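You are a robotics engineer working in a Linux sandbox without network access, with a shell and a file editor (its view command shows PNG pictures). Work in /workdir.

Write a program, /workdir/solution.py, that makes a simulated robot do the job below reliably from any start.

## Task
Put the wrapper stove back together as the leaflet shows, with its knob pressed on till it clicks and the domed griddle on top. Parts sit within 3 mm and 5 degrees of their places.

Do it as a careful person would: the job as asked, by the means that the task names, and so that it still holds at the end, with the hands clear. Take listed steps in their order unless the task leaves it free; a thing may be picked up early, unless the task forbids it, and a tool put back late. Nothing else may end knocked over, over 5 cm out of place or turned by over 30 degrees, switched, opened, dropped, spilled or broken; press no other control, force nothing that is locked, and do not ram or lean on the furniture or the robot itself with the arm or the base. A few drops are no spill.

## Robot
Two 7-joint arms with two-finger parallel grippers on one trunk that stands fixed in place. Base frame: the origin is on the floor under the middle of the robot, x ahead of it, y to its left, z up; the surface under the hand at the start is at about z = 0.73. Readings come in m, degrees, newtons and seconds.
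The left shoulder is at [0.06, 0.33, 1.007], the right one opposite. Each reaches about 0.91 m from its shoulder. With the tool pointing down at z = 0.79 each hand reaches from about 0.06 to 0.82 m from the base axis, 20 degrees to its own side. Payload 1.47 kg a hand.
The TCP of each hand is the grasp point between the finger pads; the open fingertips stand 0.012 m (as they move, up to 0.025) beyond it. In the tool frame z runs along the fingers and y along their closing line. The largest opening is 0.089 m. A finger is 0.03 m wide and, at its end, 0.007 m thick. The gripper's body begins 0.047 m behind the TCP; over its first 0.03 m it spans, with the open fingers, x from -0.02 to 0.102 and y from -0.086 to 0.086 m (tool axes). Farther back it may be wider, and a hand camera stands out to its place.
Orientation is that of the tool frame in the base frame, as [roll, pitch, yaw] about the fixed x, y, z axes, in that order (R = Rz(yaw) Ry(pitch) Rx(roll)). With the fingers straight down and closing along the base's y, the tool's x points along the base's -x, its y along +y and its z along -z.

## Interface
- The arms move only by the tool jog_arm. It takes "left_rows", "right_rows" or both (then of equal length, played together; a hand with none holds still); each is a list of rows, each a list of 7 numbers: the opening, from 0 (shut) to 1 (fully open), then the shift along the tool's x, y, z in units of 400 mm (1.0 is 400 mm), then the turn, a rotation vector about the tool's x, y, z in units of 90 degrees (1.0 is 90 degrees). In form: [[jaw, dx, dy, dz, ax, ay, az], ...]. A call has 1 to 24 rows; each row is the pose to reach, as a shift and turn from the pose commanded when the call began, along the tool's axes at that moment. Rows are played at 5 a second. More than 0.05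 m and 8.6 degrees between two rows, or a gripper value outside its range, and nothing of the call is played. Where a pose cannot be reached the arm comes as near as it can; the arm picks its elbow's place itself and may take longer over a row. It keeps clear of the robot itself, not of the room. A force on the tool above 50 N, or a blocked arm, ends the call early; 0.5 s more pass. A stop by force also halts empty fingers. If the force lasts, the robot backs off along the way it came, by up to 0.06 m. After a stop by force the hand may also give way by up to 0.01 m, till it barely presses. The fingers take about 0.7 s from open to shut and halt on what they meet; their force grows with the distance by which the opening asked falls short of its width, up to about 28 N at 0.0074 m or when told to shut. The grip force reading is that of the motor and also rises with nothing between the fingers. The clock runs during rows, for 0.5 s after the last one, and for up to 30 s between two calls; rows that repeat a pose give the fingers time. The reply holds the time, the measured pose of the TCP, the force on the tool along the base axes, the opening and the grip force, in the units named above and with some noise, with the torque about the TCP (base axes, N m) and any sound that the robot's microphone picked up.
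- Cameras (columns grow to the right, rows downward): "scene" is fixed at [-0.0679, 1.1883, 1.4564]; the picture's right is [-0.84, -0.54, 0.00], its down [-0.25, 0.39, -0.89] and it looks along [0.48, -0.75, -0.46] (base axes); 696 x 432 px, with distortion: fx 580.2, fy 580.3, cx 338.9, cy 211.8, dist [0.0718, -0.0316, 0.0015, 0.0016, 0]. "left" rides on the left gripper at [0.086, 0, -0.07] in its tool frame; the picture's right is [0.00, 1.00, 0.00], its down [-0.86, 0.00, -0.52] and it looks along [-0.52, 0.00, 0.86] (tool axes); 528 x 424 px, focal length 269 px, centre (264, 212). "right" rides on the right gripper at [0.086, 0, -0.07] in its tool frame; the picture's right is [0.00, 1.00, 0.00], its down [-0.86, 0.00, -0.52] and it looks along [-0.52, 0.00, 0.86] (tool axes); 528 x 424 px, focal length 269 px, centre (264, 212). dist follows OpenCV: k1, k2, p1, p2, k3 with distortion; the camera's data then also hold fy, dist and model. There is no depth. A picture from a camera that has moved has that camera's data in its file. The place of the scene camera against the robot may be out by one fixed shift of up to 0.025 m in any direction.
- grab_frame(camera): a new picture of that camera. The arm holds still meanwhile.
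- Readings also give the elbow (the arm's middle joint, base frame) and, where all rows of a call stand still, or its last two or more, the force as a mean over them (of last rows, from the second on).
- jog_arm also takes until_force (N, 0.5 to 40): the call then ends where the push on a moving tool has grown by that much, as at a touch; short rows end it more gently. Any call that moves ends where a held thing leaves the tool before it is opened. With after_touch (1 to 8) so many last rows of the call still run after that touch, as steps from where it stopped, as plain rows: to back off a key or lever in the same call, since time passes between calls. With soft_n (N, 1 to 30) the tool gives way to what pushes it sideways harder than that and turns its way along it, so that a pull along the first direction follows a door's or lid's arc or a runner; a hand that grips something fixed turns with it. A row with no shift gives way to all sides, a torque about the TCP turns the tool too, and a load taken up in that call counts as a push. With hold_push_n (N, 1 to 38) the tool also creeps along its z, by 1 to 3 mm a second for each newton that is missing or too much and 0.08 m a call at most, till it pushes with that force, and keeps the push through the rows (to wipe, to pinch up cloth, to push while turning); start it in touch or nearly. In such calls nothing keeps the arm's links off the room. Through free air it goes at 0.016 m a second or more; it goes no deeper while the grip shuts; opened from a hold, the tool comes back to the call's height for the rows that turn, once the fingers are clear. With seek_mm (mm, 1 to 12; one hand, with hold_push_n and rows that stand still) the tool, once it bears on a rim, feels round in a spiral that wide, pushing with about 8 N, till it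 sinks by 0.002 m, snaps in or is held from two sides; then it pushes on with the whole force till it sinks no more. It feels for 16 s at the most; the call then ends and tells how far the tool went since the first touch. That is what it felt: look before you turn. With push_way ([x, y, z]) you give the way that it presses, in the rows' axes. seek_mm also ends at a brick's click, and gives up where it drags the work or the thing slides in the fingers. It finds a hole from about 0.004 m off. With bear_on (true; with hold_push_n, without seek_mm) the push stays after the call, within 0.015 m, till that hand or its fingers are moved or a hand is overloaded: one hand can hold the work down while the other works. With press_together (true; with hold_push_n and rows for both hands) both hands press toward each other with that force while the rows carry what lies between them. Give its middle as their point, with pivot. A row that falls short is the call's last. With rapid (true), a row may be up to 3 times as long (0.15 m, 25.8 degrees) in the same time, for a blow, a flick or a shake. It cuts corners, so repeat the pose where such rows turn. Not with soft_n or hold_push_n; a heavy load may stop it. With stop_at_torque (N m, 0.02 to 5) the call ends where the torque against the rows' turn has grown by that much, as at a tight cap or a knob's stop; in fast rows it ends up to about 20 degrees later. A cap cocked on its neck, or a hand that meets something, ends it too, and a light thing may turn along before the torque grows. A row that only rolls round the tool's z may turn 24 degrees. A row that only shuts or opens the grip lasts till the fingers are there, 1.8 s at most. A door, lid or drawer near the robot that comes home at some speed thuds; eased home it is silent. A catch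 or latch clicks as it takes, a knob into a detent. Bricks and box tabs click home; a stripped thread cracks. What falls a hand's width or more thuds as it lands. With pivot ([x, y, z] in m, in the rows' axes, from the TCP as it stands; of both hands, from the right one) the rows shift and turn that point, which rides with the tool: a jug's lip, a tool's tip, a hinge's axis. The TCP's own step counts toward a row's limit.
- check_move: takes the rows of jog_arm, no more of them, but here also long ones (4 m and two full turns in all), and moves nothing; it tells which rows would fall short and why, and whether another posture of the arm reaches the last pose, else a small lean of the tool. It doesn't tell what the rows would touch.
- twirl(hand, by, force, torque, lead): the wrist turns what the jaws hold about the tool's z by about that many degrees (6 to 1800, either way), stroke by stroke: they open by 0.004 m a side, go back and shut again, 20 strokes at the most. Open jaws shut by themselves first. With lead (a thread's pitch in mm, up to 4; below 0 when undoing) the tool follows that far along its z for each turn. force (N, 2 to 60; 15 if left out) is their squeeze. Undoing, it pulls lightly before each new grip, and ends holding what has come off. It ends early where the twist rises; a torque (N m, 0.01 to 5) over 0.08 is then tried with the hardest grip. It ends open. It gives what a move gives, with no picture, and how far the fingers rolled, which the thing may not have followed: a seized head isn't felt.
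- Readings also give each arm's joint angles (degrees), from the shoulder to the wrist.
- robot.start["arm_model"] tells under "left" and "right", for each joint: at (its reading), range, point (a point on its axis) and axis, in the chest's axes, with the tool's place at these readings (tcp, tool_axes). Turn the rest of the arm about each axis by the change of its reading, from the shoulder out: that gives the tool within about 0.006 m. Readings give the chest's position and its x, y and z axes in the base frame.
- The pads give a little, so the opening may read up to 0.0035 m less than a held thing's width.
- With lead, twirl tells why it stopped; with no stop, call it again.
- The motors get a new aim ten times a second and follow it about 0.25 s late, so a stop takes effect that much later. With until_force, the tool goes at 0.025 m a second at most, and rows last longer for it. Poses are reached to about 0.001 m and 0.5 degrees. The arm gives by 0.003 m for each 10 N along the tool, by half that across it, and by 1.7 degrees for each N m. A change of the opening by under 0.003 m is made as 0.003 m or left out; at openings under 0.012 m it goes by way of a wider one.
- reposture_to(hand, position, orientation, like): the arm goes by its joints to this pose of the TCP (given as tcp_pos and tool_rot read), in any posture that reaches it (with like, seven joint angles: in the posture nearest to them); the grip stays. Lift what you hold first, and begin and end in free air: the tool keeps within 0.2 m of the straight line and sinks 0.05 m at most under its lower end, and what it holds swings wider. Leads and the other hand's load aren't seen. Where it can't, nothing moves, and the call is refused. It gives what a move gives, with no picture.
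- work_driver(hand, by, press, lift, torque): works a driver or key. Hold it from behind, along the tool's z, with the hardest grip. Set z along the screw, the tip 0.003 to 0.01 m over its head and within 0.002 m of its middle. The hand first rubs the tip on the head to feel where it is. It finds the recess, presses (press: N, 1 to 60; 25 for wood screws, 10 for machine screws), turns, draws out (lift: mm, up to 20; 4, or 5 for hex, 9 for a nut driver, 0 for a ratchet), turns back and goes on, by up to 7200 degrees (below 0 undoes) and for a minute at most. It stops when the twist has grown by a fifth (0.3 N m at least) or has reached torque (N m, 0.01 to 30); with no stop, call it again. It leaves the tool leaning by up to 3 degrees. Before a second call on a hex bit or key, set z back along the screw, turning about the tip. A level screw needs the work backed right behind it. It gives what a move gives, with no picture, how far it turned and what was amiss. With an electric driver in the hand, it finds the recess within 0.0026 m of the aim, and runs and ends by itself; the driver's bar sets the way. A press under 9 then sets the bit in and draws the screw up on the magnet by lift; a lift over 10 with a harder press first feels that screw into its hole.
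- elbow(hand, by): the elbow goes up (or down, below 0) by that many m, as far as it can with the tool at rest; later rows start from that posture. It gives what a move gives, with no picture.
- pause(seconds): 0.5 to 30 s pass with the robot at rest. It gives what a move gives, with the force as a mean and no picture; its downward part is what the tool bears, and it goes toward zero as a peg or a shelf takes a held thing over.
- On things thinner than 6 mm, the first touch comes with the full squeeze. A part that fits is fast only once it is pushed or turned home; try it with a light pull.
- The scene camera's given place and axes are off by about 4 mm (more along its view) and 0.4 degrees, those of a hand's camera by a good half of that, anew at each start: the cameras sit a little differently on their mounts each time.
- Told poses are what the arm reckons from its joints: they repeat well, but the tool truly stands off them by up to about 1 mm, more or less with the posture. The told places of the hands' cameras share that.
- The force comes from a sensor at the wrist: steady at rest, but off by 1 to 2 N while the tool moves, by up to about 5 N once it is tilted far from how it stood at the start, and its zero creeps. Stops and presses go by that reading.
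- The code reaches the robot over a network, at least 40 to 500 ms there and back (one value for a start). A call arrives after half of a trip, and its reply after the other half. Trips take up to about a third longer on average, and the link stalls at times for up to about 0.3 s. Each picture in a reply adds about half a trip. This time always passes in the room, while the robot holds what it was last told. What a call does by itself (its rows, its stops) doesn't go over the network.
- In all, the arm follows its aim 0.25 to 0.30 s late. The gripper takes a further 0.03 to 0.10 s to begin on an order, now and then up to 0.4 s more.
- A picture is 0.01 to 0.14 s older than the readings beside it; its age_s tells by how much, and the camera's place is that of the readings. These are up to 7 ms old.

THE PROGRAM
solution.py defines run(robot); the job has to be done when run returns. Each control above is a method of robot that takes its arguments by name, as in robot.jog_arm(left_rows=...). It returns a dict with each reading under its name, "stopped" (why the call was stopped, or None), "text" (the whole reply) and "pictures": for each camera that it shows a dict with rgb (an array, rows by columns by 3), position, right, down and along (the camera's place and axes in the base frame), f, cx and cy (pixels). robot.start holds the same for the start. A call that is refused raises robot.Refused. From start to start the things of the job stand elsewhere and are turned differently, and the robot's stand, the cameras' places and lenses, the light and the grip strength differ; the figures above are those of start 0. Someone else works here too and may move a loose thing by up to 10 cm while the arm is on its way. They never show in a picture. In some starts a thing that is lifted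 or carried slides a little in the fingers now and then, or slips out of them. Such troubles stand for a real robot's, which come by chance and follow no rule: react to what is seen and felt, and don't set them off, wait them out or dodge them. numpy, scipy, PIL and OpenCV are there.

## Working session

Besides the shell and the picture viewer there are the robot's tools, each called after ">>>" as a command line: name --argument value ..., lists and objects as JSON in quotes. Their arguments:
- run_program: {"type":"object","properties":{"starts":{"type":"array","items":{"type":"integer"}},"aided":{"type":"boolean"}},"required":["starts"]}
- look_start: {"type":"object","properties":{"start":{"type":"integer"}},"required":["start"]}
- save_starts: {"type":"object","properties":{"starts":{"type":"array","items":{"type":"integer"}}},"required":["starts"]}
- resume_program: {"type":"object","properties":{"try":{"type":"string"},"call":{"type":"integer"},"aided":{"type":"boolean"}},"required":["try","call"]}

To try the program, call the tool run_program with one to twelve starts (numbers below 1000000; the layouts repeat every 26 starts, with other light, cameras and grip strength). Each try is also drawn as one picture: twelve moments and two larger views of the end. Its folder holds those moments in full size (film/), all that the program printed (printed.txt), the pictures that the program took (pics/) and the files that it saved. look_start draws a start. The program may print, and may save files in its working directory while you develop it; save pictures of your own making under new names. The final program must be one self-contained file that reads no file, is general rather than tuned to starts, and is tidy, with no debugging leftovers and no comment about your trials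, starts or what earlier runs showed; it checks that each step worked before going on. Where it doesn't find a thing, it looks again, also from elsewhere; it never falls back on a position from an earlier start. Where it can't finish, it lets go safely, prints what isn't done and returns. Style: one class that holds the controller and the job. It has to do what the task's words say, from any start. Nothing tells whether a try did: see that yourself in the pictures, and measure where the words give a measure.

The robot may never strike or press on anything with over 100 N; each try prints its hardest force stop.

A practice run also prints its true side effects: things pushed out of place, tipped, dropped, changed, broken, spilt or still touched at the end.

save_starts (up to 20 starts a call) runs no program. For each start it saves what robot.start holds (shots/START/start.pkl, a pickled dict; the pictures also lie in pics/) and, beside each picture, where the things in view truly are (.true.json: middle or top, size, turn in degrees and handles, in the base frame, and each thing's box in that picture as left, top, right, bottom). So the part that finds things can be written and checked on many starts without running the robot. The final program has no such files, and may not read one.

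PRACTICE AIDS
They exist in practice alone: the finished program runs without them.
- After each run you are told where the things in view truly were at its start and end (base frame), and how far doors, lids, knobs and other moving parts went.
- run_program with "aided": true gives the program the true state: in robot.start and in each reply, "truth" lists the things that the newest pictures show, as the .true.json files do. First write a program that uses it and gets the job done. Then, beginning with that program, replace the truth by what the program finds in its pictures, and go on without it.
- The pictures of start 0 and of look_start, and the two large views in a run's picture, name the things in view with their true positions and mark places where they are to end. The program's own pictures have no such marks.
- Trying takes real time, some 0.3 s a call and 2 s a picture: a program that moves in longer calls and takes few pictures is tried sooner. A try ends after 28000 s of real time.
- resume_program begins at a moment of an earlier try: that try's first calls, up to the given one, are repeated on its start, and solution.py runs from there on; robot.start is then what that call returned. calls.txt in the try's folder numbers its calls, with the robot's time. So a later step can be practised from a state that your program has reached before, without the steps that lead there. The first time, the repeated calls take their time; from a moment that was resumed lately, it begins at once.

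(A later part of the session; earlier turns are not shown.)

```bash
cd /workdir; cat dev/src/d_see.py
```

```text
    def take(self, hand):
        picture = self.robot.grab_frame(camera=hand)['pictures'][hand]
        return self.prepare(picture, hand, self.tool(hand), self.state[hand + '_grip_width'])

    def prepare(self, picture, hand, tool, opening):
        """A picture with what the matching needs: the part free of fingers, colours and edge directions."""
        rgb = cv2.GaussianBlur(picture['rgb'].astype(np.float32), (0, 0), 0.6)
        view = dict(hand=hand, tool=tool, rgb=rgb, f=picture['f'], light=255 * (rgb / 255) ** 1.5,
                    centre=np.array([picture['cx'], picture['cy']]) - 0.5)
        free = np.zeros(rgb.shape[:2], np.uint8)
        free[1:-20, 1:-1] = 1
        for box in hand_boxes(opening)[:7]:
            points = placed(inv(self.mount[hand]), np.array(list(product(*box.T))))
            cv2.fillConvexPoly(free, cv2.convexHull(self.pixels(view, points).astype(np.int32)), 0)
        view['free'] = cv2.erode(free, np.ones((7, 7), np.uint8)) > 0
        white = np.percentile(rgb[view['free']], 85, axis=0).astype(np.float32)
        view['hsv'] = cv2.cvtColor(rgb / white, cv2.COLOR_RGB2HSV)
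        view['hsv'][..., 0] = (view['hsv'][..., 0] + 30) % 360 - 30
        view['fine'] = self.edge_flow(rgb)
        view['coarse'] = cv2.GaussianBlur(view['fine'], (0, 0), 1.6)
        return view

    @staticmethod
    def edge_flow(rgb):
        """The direction of the edge at each pixel as a doubled angle's cosine and sine; short where it is faint."""
        gx, gy = (cv2.Sobel(rgb, cv2.CV_32F, k, 1 - k) / 8 for k in (1, 0))
        energy = (gx ** 2 + gy ** 2).sum(2) + (2 + 0.02 * rgb.mean(2)) ** 2
        return np.dstack([(gx ** 2 - gy ** 2).sum(2), 2 * (gx * gy).sum(2)]) / energy[..., None]

    def camera(self, view):
        return view['tool'] @ self.mount[view['hand']]

    @staticmethod
    def pixels(view, points):
        """Where points, given in the camera's frame, lie in the picture."""
        return (points[..., :2] / points[..., 2:].clip(0.005) * view['f'] + view['centre']).clip(-3000, 3000)

    @staticmethod
    def lookup(image, uv):
        column, row = np.moveaxis(np.round(uv).astype(int), -1, 0)
        return image[row.clip(0, image.shape[0] - 1), column.clip(0, image.shape[1] - 1)]

    def project(self, view, poses, points, tangents):
        """Pixels of a thing's edge points at the pose(s), and the edges' normals in the picture."""
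        to_camera = inv(self.camera(view)) @ poses
        uv = self.pixels(view, placed(to_camera, points))
        along = unit(self.pixels(view, placed(to_camera, points + 1e-4 * tangents)) - uv)
        return uv, along[..., ::-1] * [-1, 1]

    def in_sight(self, name, T, view, points):
        """Which points of a thing are in the picture and hidden neither by itself nor by other things."""
        eye, world = self.camera(view)[:3, 3], placed(T, points)
        seen = self.lookup(view['free'], self.pixels(view, placed(inv(self.camera(view)), world)))
        for other, at in {**self.where, name: T}.items():
            near = norm(at[:2, 3] - T[:2, 3]) < self.radius[other] + self.radius[name] + 0.05
            if other == name or (near and other in LOOKS and name != FINGERS):
                seen[seen] = ~hidden(MODELS[other], placed(inv(at), world[seen]), placed(inv(at), eye[None])[0])
        return seen

    def visible_edges(self, name, T, view):
        sharp, points, tangents = edges(MODELS[name], (inv(T) @ self.camera(view))[:3, 3])
        seen = self.in_sight(name, T, view, sharp)
        return points[seen], tangents[seen]

    def agreement(self, view, level, uv, normal):
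        """How well the picture's edges run along the model's at each point, from -1 to 1."""
        flow, nx, ny = self.lookup(view[level], uv), normal[..., 0], normal[..., 1]
        return (flow[..., 0] * (nx ** 2 - ny ** 2) + flow[..., 1] * 2 * nx * ny) * self.lookup(view['free'], uv)

    def edge_score(self, name, T, views):
        values = [self.agreement(view, 'fine', *self.project(view, T, *self.visible_edges(name, T, view)))
                  for view in views]
        return np.concatenate(values).sum() / (sum(map(len, values)) + 8)

    def colour_match(self, name, view, uv):
        low, high = np.array(LOOKS[name][2:]).T
        hsv = self.lookup(view['hsv'], uv)
        return ((hsv >= low) & (hsv <= high)).all(-1) & self.lookup(view['free'], uv)

    def colour_score(self, name, T, views):
        """The share of a thing's visible surface that has its colour."""
        points = self.skins[name][::max(1, len(self.skins[name]) // 600)]
        points = points + 0.3 * MM * unit(points - points.mean(0))
        matches = [self.colour_match(name, view, self.pixels(view, placed(
            inv(self.camera(view)) @ T, points[self.in_sight(name, T, view, points)]))) for view in views]
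        return np.concatenate(matches).sum() / (sum(map(len, matches)) + 2)

    def edge_offsets(self, name, T, view, scale):
        """For each edge point: how its pixel moves with the pose, the way to the picture's edge, a weight."""
        points, tangents = self.visible_edges(name, T, view)
        if len(points) < 4:
            return np.zeros((0, 6)), np.zeros(0), np.zeros(0)
        uv, normal = self.project(view, T, points, tangents)
        across = np.arange(-int(3 * scale) - 1, int(3 * scale) + 1.1, 0.5)
        spots = uv[:, None] + normal[:, None] * across[:, None]
        along = normal[:, None, ::-1] * [-1, 1]
        profile = sum(cv2.remap(view['light'], (spots + k * along).astype(np.float32), None, cv2.INTER_CUBIC,
                                borderMode=cv2.BORDER_REPLICATE) for k in (-1, 0, 1)) / 3
        slope = np.sqrt(((profile[:, 2:] - profile[:, :-2]) ** 2).mean(-1))
        before, here, after = slope[:, :-2], slope[:, 1:-1], slope[:, 2:]
        strength = np.where((here > before) & (here >= after) & (here > 2.5), here, 0)
        offset = across[2:-2] + (0.25 * (before - after) / np.minimum(before - 2 * here + after, -1e-6)).clip(-1, 1)
        best = np.arange(len(uv)), (np.sqrt(strength) * np.exp(-0.5 * (offset / scale) ** 2)).argmax(1)
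        nudged = inv(self.camera(view)) @ T @ twist(1e-5 * np.eye(6))
        motion = dot(self.pixels(view, placed(nudged, points)) - uv, normal).T / 1e-5
        return motion, offset[best], np.sqrt(np.minimum(strength[best] / 15, 1)) * min(1, 150 / len(uv))

    def refine(self, name, T, views, deviation, prior=None, scales=(3, 2, 1.4, 1, 1)):
        """Draws a pose onto the pictures' edges, held to `prior` by `deviation`; also gives its information."""
        prior, stiffness = T if prior is None else prior, inv(deviation @ deviation.T)
        for scale in scales:
            motion, offset, weight = map(np.concatenate, zip(*(self.edge_offsets(name, T, v, scale) for v in views)))
            step = np.zeros(6)
            for _ in range(6):
                weighted = motion.T * weight / (1 + ((offset - motion @ step) / (0.5 * scale)) ** 2)
                information = weighted @ motion + stiffness
                step = np.linalg.solve(information, weighted @ offset - stiffness @ untwist(inv(prior) @ T))
            T = T @ twist(step)
        return T, information

    def promise(self, name, guesses, views, eyes_only=False):
        """A rough edge score for each of many poses that lie near the first."""
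        total, count = np.zeros(len(guesses)), 8
        for view in views:
            points, tangents = self.visible_edges(name, guesses[0], view)
            chosen = np.arange(0, len(points), len(points) // 120 + 1)
            if eyes_only:
                chosen = (norm(points[:, :2], axis=1) > self.foot[name] + 0.002) & (points[:, 2] < 0.012)
            uv, normal = self.project(view, guesses, points[chosen], tangents[chosen])
            total += self.agreement(view, 'coarse', uv, normal).sum(-1)
            count += uv.shape[1]
        return total / count

    def best_fit(self, name, guesses, views, deviation, keep=4, trust=0.015):
        """The best pose and its score, from the first guess, which leads by `trust`, and the most promising others."""
        promise = self.promise(name, guesses, views)
        marks = placed(guesses, self.radius[name] * np.r_[np.eye(3), np.zeros((1, 3))])
        chosen = [0]
        while len(chosen) <= keep:
            promise[norm(marks - marks[chosen[-1]], axis=-1).max(-1) < 0.003] = -np.inf
            chosen.append(promise.argmax())
        fits = [self.refine(name, guesses[k], views, deviation)[0] for k in dict.fromkeys(chosen)]
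        scores = [self.edge_score(name, T, views) for T in fits]
        best = np.argmax(np.add(scores, trust * (np.arange(len(fits)) == 0)))
        return fits[best], scores[best]

    def jostled(self, deviation, count=800):
        """Small random moves, the first of them none."""
        return twist(np.r_[np.zeros((1, 6)), self.random.normal(size=(count, 6))] @ deviation.T)

    def spot(self, name, views, middle, reach, level, count):
        """The places within `reach` (x, y) of `middle` that look most like the thing standing at `level`."""
        cell, height = 2 * MM, LOOKS[name][0] * MM
        centred = [solid for solid in MODELS[name] if solid['round'] and not solid['frame'][:2, 3].any()]
        outline = np.vstack([solid['outline'] for solid in centred])
        radii = outline[(np.abs(outline[:, 1] - height) < 5.5 * MM) & (outline[:, 0] > 0), 0]
        size = int(radii.max() / cell) + 4
        u, v = np.meshgrid(*[np.arange(-size, size + 1) * cell] * 2)
        r, angle = np.hypot(u, v), np.arctan2(v, u)
        rims = np.exp(-(np.abs(r[..., None] - radii).min(-1) / (2 * MM)) ** 2)
        face = (r <= radii.max()) & (r >= outline[:, 0].min() - MM)
        x, y = np.meshgrid(*(np.arange(c - d - size * cell, c + d + size * cell, cell) for c, d in zip(middle, reach)))
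        plane = np.dstack([x, y, np.full_like(x, level + height)])

        def gather(image, kernel, total):
            return cv2.filter2D(image.astype(np.float32), -1, kernel / total.sum(), borderType=cv2.BORDER_CONSTANT)

        likeness, seen = 0, 0.6
        for view in views:
            camera = self.camera(view)
            uv = self.pixels(view, placed(inv(camera), plane))
            weight = self.lookup(view['free'], uv) * (unit(camera[:3, 3] - plane)[..., 2] - 0.55).clip(0, 0.3) / 0.3
            flow = self.edge_flow(cv2.remap(view['rgb'], uv.astype(np.float32), None, cv2.INTER_LINEAR))
            likeness += (gather(flow[..., 0] * weight, rims * np.cos(2 * angle), rims)
                         + gather(flow[..., 1] * weight, rims * np.sin(2 * angle), rims)
                         + 0.5 * gather(self.colour_match(name, view, uv) * weight, face, face))
            seen += gather(weight, rims, rims)
        likeness = (likeness / seen)[size:-size, size:-size]
        x, y = x[size:-size, size:-size], y[size:-size, size:-size]
        for other, T in self.where.items():
            if other != name and other in ORDER and abs(T[2, 3] - level) < 0.015 and level < BOARD_TOP + 0.015:
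                likeness[np.hypot(x - T[0, 3], y - T[1, 3]) < 0.025] = -1
        places = []
        for _ in range(count):
            best = np.unravel_index(likeness.argmax(), x.shape)
            places.append(pose(x[best], y[best], level))
            likeness[np.hypot(x - x[best], y - y[best]) < 0.015] = -1
        return places

    def best_turn(self, name, place, views, eyes_only=False):
        """A thing turned about its axis to where it, or only its eyes, fit the pictures best."""
        if SYMMETRY[name] is ANY_TURN:
            return place
        fans = np.array([[place @ pose(yaw=yaw + turn) for turn in (0, -15, -10, -5, 5, 10)]
                         for yaw in range(0, 360 // len(SYMMETRY[name]), 30)])
        promise = np.array([self.promise(name, fan, views, eyes_only) for fan in fans])
        return fans[np.unravel_index(promise.argmax(), promise.shape)]

    def evidence(self, name, T, view, score):
        """A mean edge score weighed by the number of edge points, to compare poses that show more or fewer."""
        return score * np.sqrt(len(self.visible_edges(name, T, view)[0]))

    def best_lean(self, name, place, view):
        """A part leant over and shifted to where it fits a picture best; a small one may lie any way up."""
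        steps = np.arange(-12, 13, 2) * MM
        shifts = np.array([pose(x, y) for x, y in sorted(product(steps, steps), key=norm)])
        heart, k = pose(z=min(LOOKS[name][0] * MM, self.skins[name][:, 2].mean())), np.arange(110)
        leans = 2 * np.arcsin(np.minimum(np.sqrt(k) * 2.3 * MM / max(self.foot[name], 0.024), 1))
        turns = twist(np.c_[np.zeros((len(k), 3)), leans * np.cos(2.4 * k), leans * np.sin(2.4 * k), 0 * k])
        guesses = []
        for fan in shifts @ (place @ heart @ turns @ inv(heart))[:, None]:
            promise = self.promise(name, fan, [view])
            guesses.append((self.evidence(name, fan[0], view, promise.max()), fan[[promise.argmax()]]))
        fits = [self.best_fit(name, guess, [view], spread(6, 10, 10, 3), 0)
                for _, guess in sorted(guesses, key=lambda guess: guess[0])[-16:]]
        return max(fits, key=lambda fit: self.evidence(name, fit[0], view, fit[1]))[0]

    def overturned(self, name):
        """The move that leaves a thing lying on its top in the same place."""
        return pose(z=self.skins[name][:, 2].max()) @ leaning(180)

    def hole_sign(self, name, T, views):
        """Above zero if the pictures show a hole in a part's underside, below if that face shows and is plain."""
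        ring, sign = circle(1, 0, 24), 0
        for view in views:
            facing = -unit((inv(T) @ self.camera(view))[:3, 3])[2]
            if facing > 0.3 and self.in_sight(name, T, view, ring * 0.008 - [0, 0, MM]).mean() > 0.7:
                uv, normal = self.project(view, T @ self.jostled(spread(0.8, 0, 0, 0), 30), ring * HOLES[name] * MM,
                                          np.cross([0, 0, 1], ring))
                sign += facing * (self.agreement(view, 'fine', uv, normal).mean(1).max() - 0.33)
        return sign

    def which_way_up(self, name, T, views):
        """Of the two poses of a puck that have the same outline, the one that the pictures speak for."""
        twins = T, T @ self.overturned(name)
        if name == RING:
            return min(twins, key=tilt)
        return max(twins, key=lambda twin: self.hole_sign(name, twin, views))

    def settle(self, name, guess, views, keep):
        """The best pose of a thing near a guess, and its score. A pose in which it could rest is preferred."""
        small = self.radius[name] < 0.045
        lean = 0.3 if name == STOVE else min(12, 0.35 / self.radius[name])
        turn = 0.01 if SYMMETRY[name] is ANY_TURN else 3
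        heart, freedom = pose(z=LOOKS[name][0] * MM), spread(6, 6, 1.5 * lean, 2 * turn)
        free, score = self.best_fit(name, guess @ self.jostled(spread(2.5, 3, lean, turn, heart)), views, freedom, keep)
        if name in self.handled & {KNOB, RING, CAP}:
            free, score = self.best_fit(name, self.which_way_up(name, free, views)[None], views, freedom, 0)
        if name in EYED:
            turned, turned_score = self.best_fit(name, self.best_turn(name, free, views, True)[None], views, freedom, 0)
            if turned_score > score + 0.02:
                free, score = turned, turned_score
        mounted = name == STOVE or free[2, 3] > BOARD_TOP + 0.05
        best = (score - (0.15 if small else 0.08 if mounted else 0.04), free, score)
        middle = (free @ heart)[:3, 3]
        sight = middle - self.camera(views[-1])[:3, 3]

        def on_sight(T):
            """The place on the line of sight where the thing stands as high as it does at T."""
            return middle + sight * ((T @ heart)[2, 3] - middle[2]) / sight[2]

        stance = self.overturned(name) if tilt(free) > 90 else np.eye(4)
        for bed in self.beds(name, pose(*(middle if mounted else on_sight(pose(z=BOARD_TOP) @ stance)), heading(free))):
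            bed = bed @ stance
            if abs((bed @ heart)[2, 3] - middle[2]) < 0.015 and tilt(inv(bed) @ free) < 55:
                bed = pose(*on_sight(bed) - (bed @ heart)[:3, 3]) @ bed
                T, score = self.best_fit(name, bed @ self.jostled(spread(2, 0, 0, turn / 3), 200), views,
                                         spread(6, 0.3, 0.1, 2 * turn), 2)
                best = max(best, (score, T, score), key=lambda option: option[0])
        return best[1:]

    def beds(self, name, T):
        """The poses near T in which a thing could rest.

        It may lie flat on its seat, on the board or on the table, or lean from the board's edge.
        """
        def flat(level):
            return pose(*T[:2, 3], level, heading(T))

        if name == STOVE:
            return [flat(BOARD_TOP)]
        seat, board, foot = self.seats(name)[0], self.where[FURNITURE], self.foot[name]
        if norm(seat[:2, 3] - T[:2, 3]) < 0.008:
            return [flat(seat[2, 3])]
        place = (inv(board) @ T)[:3, 3] - BOARD_MIDDLE
        side = (np.abs(place[:2]) - BOARD_HALF).argmax()
        beyond = abs(place[side]) - BOARD_HALF[side]
        beds = []
        if beyond < (0.035 if name == GRIDDLE else 0.0025):
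            beds.append(flat(BOARD_TOP))
        if beyond > foot - 0.008:
            beds.append(flat(TABLE_TOP))
        if -0.0025 < beyond < foot + 0.005 and foot < 0.03:
            slopes, height = np.radians(np.arange(5, 36, 0.5)), LOOKS[name][0] * MM
            overhangs = (BOARD_TOP - TABLE_TOP) / np.tan(slopes) - foot * np.cos(slopes) + height * np.sin(slopes)
            slope = slopes[np.abs(overhangs - beyond).argmin()]
            hinge = np.cross([0, 0, 1], board[:3, side]) * np.sign(place[side])
            beds.append(twist([*T[:2, 3], TABLE_TOP + foot * np.sin(slope), *hinge * slope]) @ pose(yaw=heading(T)))
        return beds

    def search(self, name, views, middle, reach, level=BOARD_TOP, tumbled=False):
        """The score and the pose of a thing that the pictures show in this area; 0 and None if they don't."""
        best = (0.0, None)
        for place in self.spot(name, views, middle, reach, level, 3):
            near = sorted(views, key=lambda view: self.view_cost(view, place[:3, 3]))[:3]
            if tumbled:
                place = self.best_lean(name, self.best_turn(name, place, near[:1]), near[0])
            T, edge = self.settle(name, self.best_turn(name, place, near), near, 1)
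            colour = self.colour_score(name, T, near)
            if edge > LOOKS[name][1] + 0.15 * tumbled and colour > 0.2 and (name == STOVE or not self.buried(name, T)):
                best = max(best, (edge + 0.3 * colour, T), key=lambda option: option[0])
        return best

    def buried(self, name, T):
        """Whether a part would reach into the stove or the table."""
        points, corners = placed(inv(self.where[STOVE]) @ T, self.skins[name]), skin(MODELS[STOVE][:1], 1)
        inside = (points[:, :2] > corners.min(0)[:2] + 0.008).all(1) & (points < corners.max(0) - 0.008).all(1)
        return inside.any() or points[:, 2].min() < TABLE_TOP - BOARD_TOP - 0.008

    def view_cost(self, view, point):
        """Low for a picture that shows the point from near and steeply."""
        camera = self.camera(view)
        shown = self.lookup(view['free'], self.pixels(view, placed(inv(camera), point + circle(0.03, 0, 8))))
        return norm(camera[:3, 3] - point) ** 2 / (camera[2, 3] - point[2]) + (1 - shown.mean())

    def calibrate(self, hand, views):
        """Finds how a camera sits on its hand from the fingers and from the stove in several pictures."""
        mount, stove = self.mount[hand], self.where[STOVE]
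        held = [dict(view, tool=np.eye(4), free=np.ones_like(view['free'])) for view in views]
        fingers, _ = self.best_fit(FINGERS, self.jostled(spread(1.8, 1.8, 0.2, 0.2)), held, spread(3, 3, 0.3, 0.3))
        sightings = [(None, *self.refine(FINGERS, fingers, held, spread(10, 10, 3, 3), scales=(1,)), 0.1)]
        for view in views:
            rough, score = self.best_fit(STOVE, stove @ self.jostled(spread(3, 3, 0.3, 0.5), 300), [view],
                                         spread(6, 6, 1, 1), 1)
            if score > 0.35:
                sightings.append((view['tool'], *self.refine(STOVE, rough, [view], spread(10, 10, 3, 3), scales=(1,)), 0.5))
        weights = [np.linalg.cholesky(inv(inv(information) + spread(noise, noise, 0.1, 0.1) ** 2)).T
                   for _, _, information, noise in sightings]

        def misfit(x):
            true_stove, told = stove @ pose(x[0], x[1], 0, x[2]), mount @ twist(-x[3:]) @ inv(mount)
            errors = [weight @ untwist(inv(seen) @ (told if tool is None else tool @ told @ inv(tool) @ true_stove))
                      for (tool, seen, _, _), weight in zip(sightings, weights)]
            return np.r_[np.concatenate(errors), x[3:] / np.diag(spread(2, 2, 0.25, 0.25))]

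        x = least_squares(misfit, np.zeros(9), loss='soft_l1', x_scale=MM).x
        self.mount[hand] = mount @ twist(x[3:])
        self.where[STOVE] = self.where[FURNITURE] = stove @ pose(x[0], x[1], 0, x[2])
```

```bash
cd /workdir; cat dev/src/f_look.py dev/src/g_job.py
```

```text
    # ------------------------------------------------------------------------------ looking

    def look_at(self, hand, point, distance, yaw):
        """A picture of a point from this hand or, if it can't get there, from the other one."""
        for hand in (hand, OTHER[hand]):
            tool = self.viewpoint(hand, point, distance, yaw)
            if tool is not None:
                self.call_on(hand)
                self.travel(hand, tool)
                return self.take(hand)
        raise RuntimeError(f'no camera can be brought over {point.round(2)}')

    def find_stove(self):
        """Looks over the table till the stove shows; gives that picture."""
        self.reposture('left', RESTING['left'])
        for x, y, yaw in ((0.50, -0.10, 0), (0.55, -0.02, -30), (0.55, -0.25, 40)):
            self.reposture('right', pose(x, y, 1.12) @ tool_down(yaw))
            view = self.take('right')
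            _, stove = self.search(STOVE, [view], (0.6, 0), (0.25, 0.35))
            if stove is not None:
                self.where[STOVE] = self.where[FURNITURE] = pose(*stove[:2, 3], BOARD_TOP, heading(stove))
                return view
        raise RuntimeError('the stove is not to be seen')

    def survey(self, names, views=()):
        """Looks over the stove and the board with both hands and finds the parts in the pictures."""
        first, views = bool(views), list(views)
        for hand, side in (('left', 1), ('right', -1)):
            for offset, distance, yaw in (((0, 0, 0.066), 0.28, 30), ((-0.05, 0.33, 0), 0.42, 70),
                                          ((-0.04, 0.22, 0), 0.42, -90), ((0, 0, 0.066), 0.28, -75)):
                point = placed(self.where[STOVE], np.array([offset]) * [1, side, 1])[0]
                views.append(self.look_at(hand, point, distance, yaw * side + (0 if first else self.random.uniform(-40, 40))))
            if first:
                self.calibrate(hand, [view for view in views if view['hand'] == hand])
        for name in sorted(names, key=self.radius.get, reverse=True):
            self.seek(name, views, self.where[STOVE][:2, 3], (0.3, 0.65))

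    def seek(self, name, views, middle, reach):
        """Searches the pictures for a part; tells whether it is found.

        Once it has been handled it may have fallen, so it is also sought on the stove and lying askew.
        """
        self.where.pop(name, None)
        areas = [(middle, reach, BOARD_TOP)]
        if name in self.handled:
            areas += [(self.where[STOVE][:2, 3], (0.13, 0.13), BOARD_TOP + z) for z in (0.069, 0.1, 0.132)]
        finds = [self.search(name, views, *area) for area in areas]
        if name in self.handled and max(score for score, _ in finds) < 0.9:
            finds += [self.search(name, views, *area, tumbled=True) for area in areas]
        score, T = max(finds, key=lambda find: find[0])
        if score:
            self.where[name] = T
        return bool(score)

    def still_there(self, name, view):
        """Tells whether a new picture shows a part about where it was, and if so makes its pose more exact.

        The pictures before it count too, as long as they agree with it.
        """
        views, self.views[name] = self.views[name][-2:] + [view], []
        T, score = self.settle(name, self.where[name], [view], 2)
        if score < LOOKS[name][1] or self.colour_score(name, T, [view]) < 0.1:
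            return False
        self.where[name], self.views[name] = T, [view]
        if len(views) > 1:
            T, _ = self.settle(name, T, views, 3)
            if self.edge_score(name, T, [view]) > score - 0.15:
                self.where[name], self.views[name] = T, views
        return True

    def inspect(self, name):
        """Measures a part in two close pictures from different sides, searching for it if it has gone."""
        self.views[name] = []
        for _ in range(6):
            if name not in self.where:
                self.survey([part for part in ORDER[ORDER.index(name):]])
                continue
            middle = placed(self.where[name], self.skins[name]).mean(0)
            hand = min(HANDS, key=lambda h: norm(middle - SHOULDER[h]) + 0.15 * self.parked(h))
            yaw = heading(self.tool(hand))
            if self.views[name]:
                hand = self.views[name][-1]['hand']
                yaw = heading(self.tool(hand))
                roll = self.state[hand + '_joint angles'][6] * (1 if hand == 'left' else -1)
                yaw -= 90 * np.sign(roll)
            view = self.look_at(hand, middle, 0.17 + 0.8 * self.radius[name], yaw)
            if self.still_there(name, view):
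                if len(self.views[name]) > 1:
                    return
            else:
                self.seek(name, [view], middle[:2], (0.14, 0.14))
        raise RuntimeError(f'the {name} is not to be found')

    def stove_in(self, views):
        """The stove's pose as near pictures show it; it shares their small errors with the parts in them."""
        return self.refine(STOVE, self.where[STOVE], views, spread(1, 0.5, 0.1, 0.15), scales=(2, 1.4, 1, 1))[0]

    def follow_stove(self):
        """Looks at the stove anew; if it has been moved, the parts on it have gone along."""
        last, hand = self.where[STOVE], min(HANDS, key=self.parked)
        view = self.look_at(hand, last[:3, 3] + [0, 0, 0.066], 0.3, heading(self.tool(hand)))
        if self.edge_score(STOVE, self.stove_in([view]), [view]) < LOOKS[STOVE][1]:
            _, stove = self.search(STOVE, [view], last[:2, 3], (0.14, 0.14))
            for name in [STOVE, *self.mounted] if stove is not None else ():
                self.where[name] = pose(*stove[:2, 3], BOARD_TOP, heading(stove)) @ inv(last) @ self.where[name]

    def seated(self, name):
        """Whether a part, as last measured, sits in its place."""
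        errors = inv(self.stove_in(self.views[name]) @ inv(self.where[STOVE]) @ self.seats(name)) @ self.where[name]
        error = errors[np.abs(heading(errors)).argmin()]
        turned = SYMMETRY[name] is not ANY_TURN and abs(heading(error)) > 3
        return (norm(error[:2, 3]) < 0.0027 and abs(error[2, 3]) < 0.0027 and not turned
                and self.radius[name] * np.sin(np.radians(tilt(error))) < 0.003 and (name != KNOB or self.clicked))

    # ------------------------------------------------------------------------------ handling

    def lower(self, hand, goal, force, beyond=0.003):
        """Goes slowly down to a little beyond a tool pose or till it bears; gives how far above the pose it is."""
        self.glide(hand, [pose(z=-beyond) @ goal], 0.002, until_force=force)
        return self.tool(hand)[2, 3] - goal[2, 3]

    def rise(self, hand, height):
        self.move(hand, [pose(z=height) @ self.tool(hand)], 0.008)

    def holds(self, hand):
        return abs(self.state[hand + '_grip_width'] / MM - self.width) < 2.5

    def check_hold(self, name, hand):
        if not self.holds(hand):
            raise RuntimeError(f'the {name} has slipped')

    def push(self, hand):
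        return self.state[hand + '_contact_force'][2]

    def grasp(self, name, hand, grip, width, opening):
        """Comes down on a part, after a last look, and shuts the fingers on it."""
        self.call_on(hand)
        self.set_opening(hand, opening * MM)
        self.travel(hand, pose(z=HOVER) @ self.where[name] @ grip)
        last, view = self.where[name], self.take(hand)
        if not self.still_there(name, view):
            raise RuntimeError(f'the {name} has been moved')
        T, _ = self.refine(name, self.where[name], [view], spread(1.5, 0.2, 0.1, 0.5), scales=(1.4, 1))
        if SYMMETRY[name] is ANY_TURN:
            T = T @ pose(yaw=heading(inv(T) @ last))
        self.where[name] = T
        if np.isinf(self.crowding(T @ grip, opening * MM, self.obstacles(name), 0.002)):
            raise RuntimeError(f'the {name} needs another grip')
        self.move(hand, [pose(z=HOVER - 0.01) @ T @ grip], 0.01)
        self.glide(hand, [pose(z=0.012) @ T @ grip], 0.004, until_force=5)
        if self.state['stopped'] or self.lower(hand, T @ grip, 5, 0) > 0.0025:
            raise RuntimeError(f'the fingers met something on their way to the {name}')
        self.set_opening(hand, 0)
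        self.width = width
        if not self.holds(hand):
            raise RuntimeError(f'the fingers missed the {name}')

    def measure(self, name, hand, grip, doubt):
        """From one picture: the grip that the hand truly has on a part, and how the stove stands off its pose."""
        self.check_hold(name, hand)
        view, stove = self.take(hand), self.where[STOVE]
        guesses = view['tool'] @ inv(grip) @ self.jostled(spread((3, 0.2), 3, (0.5, 5), 4, grip))
        T, score = self.best_fit(name, guesses, [view], spread((1, 0.3), 0.7, (0.5, doubt), 4, grip), trust=0.06)
        if SYMMETRY[name] is ANY_TURN:
            T = T @ pose(yaw=heading(inv(T) @ view['tool']) - heading(grip))
        self.where[name] = T
        if score < 0.8 * LOOKS[name][1]:
            raise RuntimeError(f'the {name} is askew in the fingers')
        seen = self.stove_in([view])
        if len(self.visible_edges(STOVE, seen, view)[0]) > 60 and self.edge_score(STOVE, seen, [view]) < 0.25:
            raise RuntimeError('the stove has been moved')
        return inv(T) @ view['tool'], seen @ inv(stove)

    def ease(self, hand):
        """Gives way to the force on a hand till little is left of it."""
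        for _ in range(10):
            force = self.state[hand + '_contact_force'] @ self.tool(hand)[:3, :3]
            if norm(force) > 5:
                self.jog(hand, [pose(*0.3 * MM * force)] * 2)

    def feel_in(self, name, hand, aim, beyond):
        """Lowers a held part to a tool pose on the stove; tells whether it got there.

        A part that is held round its middle and gets caught is pushed a little harder and then feels for the way in.
        """
        def caught():
            return self.holds(hand) and self.tool(hand)[2, 3] > aim[2, 3] + 0.0035

        self.lower(hand, aim, 3, beyond)
        if caught() and GRIPS[name][2] == 0:
            self.lower(hand, aim, 7, beyond)
        if caught() and GRIPS[name][2] == 0:
            self.jog(hand, [np.eye(4)] * 2, hold_push_n=8, seek_mm=5, push_way=(-self.tool(hand)[2, :3]).tolist())
            self.ease(hand)
        return not caught()

    def press(self, hand, seat):
        """Pushes the knob down in small steps till it clicks, then eases off; tells whether it is home."""
        step = pose(*-0.002 * self.tool(hand)[2, :3])
        for _ in range(16):
            if self.clicked or self.push(hand) > 32 or not self.holds(hand):
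                break
            self.jog(hand, [step] * 2)
            self.clicked = 'snap' in self.state['text']
        self.clicked |= bool(self.push(hand) > 32 and self.tool(hand)[2, 3] < seat[2, 3] + 0.002)
        self.ease(hand)
        return self.clicked

    def set_down(self, name, hand, aim, on_stove):
        """Lowers a held part to a tool pose; tells whether it got there without being caught on the way."""
        if name == GRIDDLE or not on_stove:
            return self.lower(hand, aim, 3) < (0.006 if on_stove else 0.012)
        if name == KNOB:
            return self.feel_in(name, hand, pose(z=0.005) @ aim, 0) and self.press(hand, aim)
        return self.feel_in(name, hand, aim, 0.003)

    def release(self, hand, opening):
        self.set_opening(hand, opening * MM)
        self.held = None
        self.rise(hand, HOVER)

    def carry(self, name, hand, grip, goal, width, opening):
        """Takes a part and puts it down at the goal, feeling round for the way in if it is caught."""
        self.grasp(name, hand, grip, width, opening)
        self.held = name, hand, grip, self.where[name]
        self.handled.add(name)
        doubt = 0.7 + 0.15 * min(tilt(self.where[name]), 35)
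        self.rise(hand, HOVER)
        up = self.above(name, goal) @ inv(goal)
        self.travel(hand, up @ goal @ grip, name, grip)
        for x, y, _ in np.r_[np.zeros((2, 3)), circle(1.5 * MM, 0, 4)]:
            for _ in range(3):
                grip, shift = self.measure(name, hand, grip, doubt)
                self.held = name, hand, grip, self.held[3]
                aim = pose(x, y) @ shift @ goal @ grip
                if np.isinf(strain(hand, aim) + self.crowding(aim, width * MM, self.obstacles(name), 0.002)):
                    raise RuntimeError(f'the {name} has slid too far in the fingers')
                correction = untwist(inv(self.tool(hand)) @ up @ aim)
                self.move(hand, [up @ aim], 0.004)
                if norm(correction[:3]) < 0.005 and norm(correction[3:]) < np.radians(4):
                    break
            arrived = self.set_down(name, hand, aim, goal[2, 3] > BOARD_TOP + 0.05)
            self.check_hold(name, hand)
            if arrived:
                self.where[name] = goal
                return self.release(hand, opening)
            self.move(hand, [up @ aim], 0.004)
        raise RuntimeError(f'the {name} does not go in')

    def drag(self, hand, grip, path):
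        """Draws the griddle along a path by its handle, its pan sliding."""
        self.grasp(GRIDDLE, hand, grip, 21.8, 45)
        self.move(hand, pose(z=0.004) @ path @ grip, 0.01)
        self.lower(hand, path[-1] @ grip, 3, 0)
        self.where[GRIDDLE] = path[-1]
        self.release(hand, 45)

    def refuge(self, name, hand, grip, origin):
        """Where to put a part that can't go in: where it lay before or, if that was no good place, on a free spot."""
        if name == GRIDDLE:
            return origin
        places, points = np.r_[origin[None], self.stops(name)], self.obstacles(name)
        costs = strain(hand, places @ grip) + norm(places - origin, axis=(1, 2))
        costs += 10 * ((tilt(places) > 8) | (places[:, 2, 3] > BOARD_TOP + 0.01))
        for k in costs.argsort()[:12]:
            if np.isfinite(costs[k] + self.crowding(places[k] @ grip, (self.width + 16) * MM, points, 0.006)):
                return places[k]
        return origin

    def let_go(self):
        """Puts down what is still held, opens the fingers and lifts the hands clear."""
        if self.held:
            (name, hand, grip, origin), self.held = self.held, None
            if self.state[hand + '_grip_width'] > 0.002:
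                over = self.above(name, self.refuge(name, hand, grip, origin)) @ grip
                self.glide(hand, self.way(hand, self.tool(hand), over, self.width, name, grip, 0.005) or [], 0.025)
            T = self.tool(hand) @ inv(grip)
            if self.state[hand + '_grip_width'] > 0.002:
                T[2, 3] = TABLE_TOP + self.lower(hand, pose(z=TABLE_TOP - T[2, 3]) @ T @ grip, 3)
            else:
                points = self.obstacles(name)
                under = points[norm(points[:, :2] - T[:2, 3], axis=1) < 0.03, 2]
                T = pose(*T[:2, 3], min(under.max(initial=BOARD_TOP), T[2, 3]), heading(T))
            self.where[name] = T
        for hand in HANDS:
            if not self.parked(hand):
                self.set_opening(hand, self.state[hand + '_grip_width'] + 0.016)
                self.glide(hand, [pose(z=HOVER) @ self.tool(hand)], 0.008)

    # ------------------------------------------------------------------------------ the job

    def advance(self, name, whim):
        """Makes the next move that brings a part nearer to its place.

        A fallen part is leant back so far that it drops onto its foot; if it lies on its top, first onto its side.
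        """
        lean = tilt(self.where[name])
        move = self.plan(name, self.where[name], whim) if lean < 60 else None
        for left in (25, 38, 90) if name in WAISTS else ():
            if not move and 5 < lean - left < 100:
                move = self.plan_turn(name, left, whim)
        if move:
            return self.carry(name, *move)
        move = self.plan_drag() if name == GRIDDLE else None
        if move:
            return self.drag(*move)
        raise RuntimeError(f'the {name} lies where no hand can take it')

    def install(self, name):
        """Moves a part till it is seen to sit in its place, starting afresh whenever a step fails."""
        setbacks = 0
        for attempt in range(12):
            try:
                self.inspect(name)
                if self.seated(name):
                    return
                if attempt:
                    self.follow_stove()
                self.advance(name, setbacks)
            except (RuntimeError, self.robot.Refused) as setback:
                setbacks += 1
                if setbacks > 6:
                    raise
                print(f'Starting afresh: {setback}.')
                self.let_go()
        raise RuntimeError(f'the {name} would not go into its place')

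    def assemble(self):
        try:
            self.survey(ORDER, [self.find_stove()])
            for name in ORDER:
                self.install(name)
                self.mounted.append(name)
            print('The stove is put together.')
        except (RuntimeError, self.robot.Refused) as trouble:
            print(f'Giving up: {trouble}. Not in place: {", ".join(ORDER[len(self.mounted):])}.')
        try:
            self.let_go()
            for hand in HANDS:
                self.park(hand)
        except (RuntimeError, self.robot.Refused) as trouble:
            print(f'The hands could not be taken back: {trouble}.')


def run(robot):
    StoveAssembler(robot).assemble()
```

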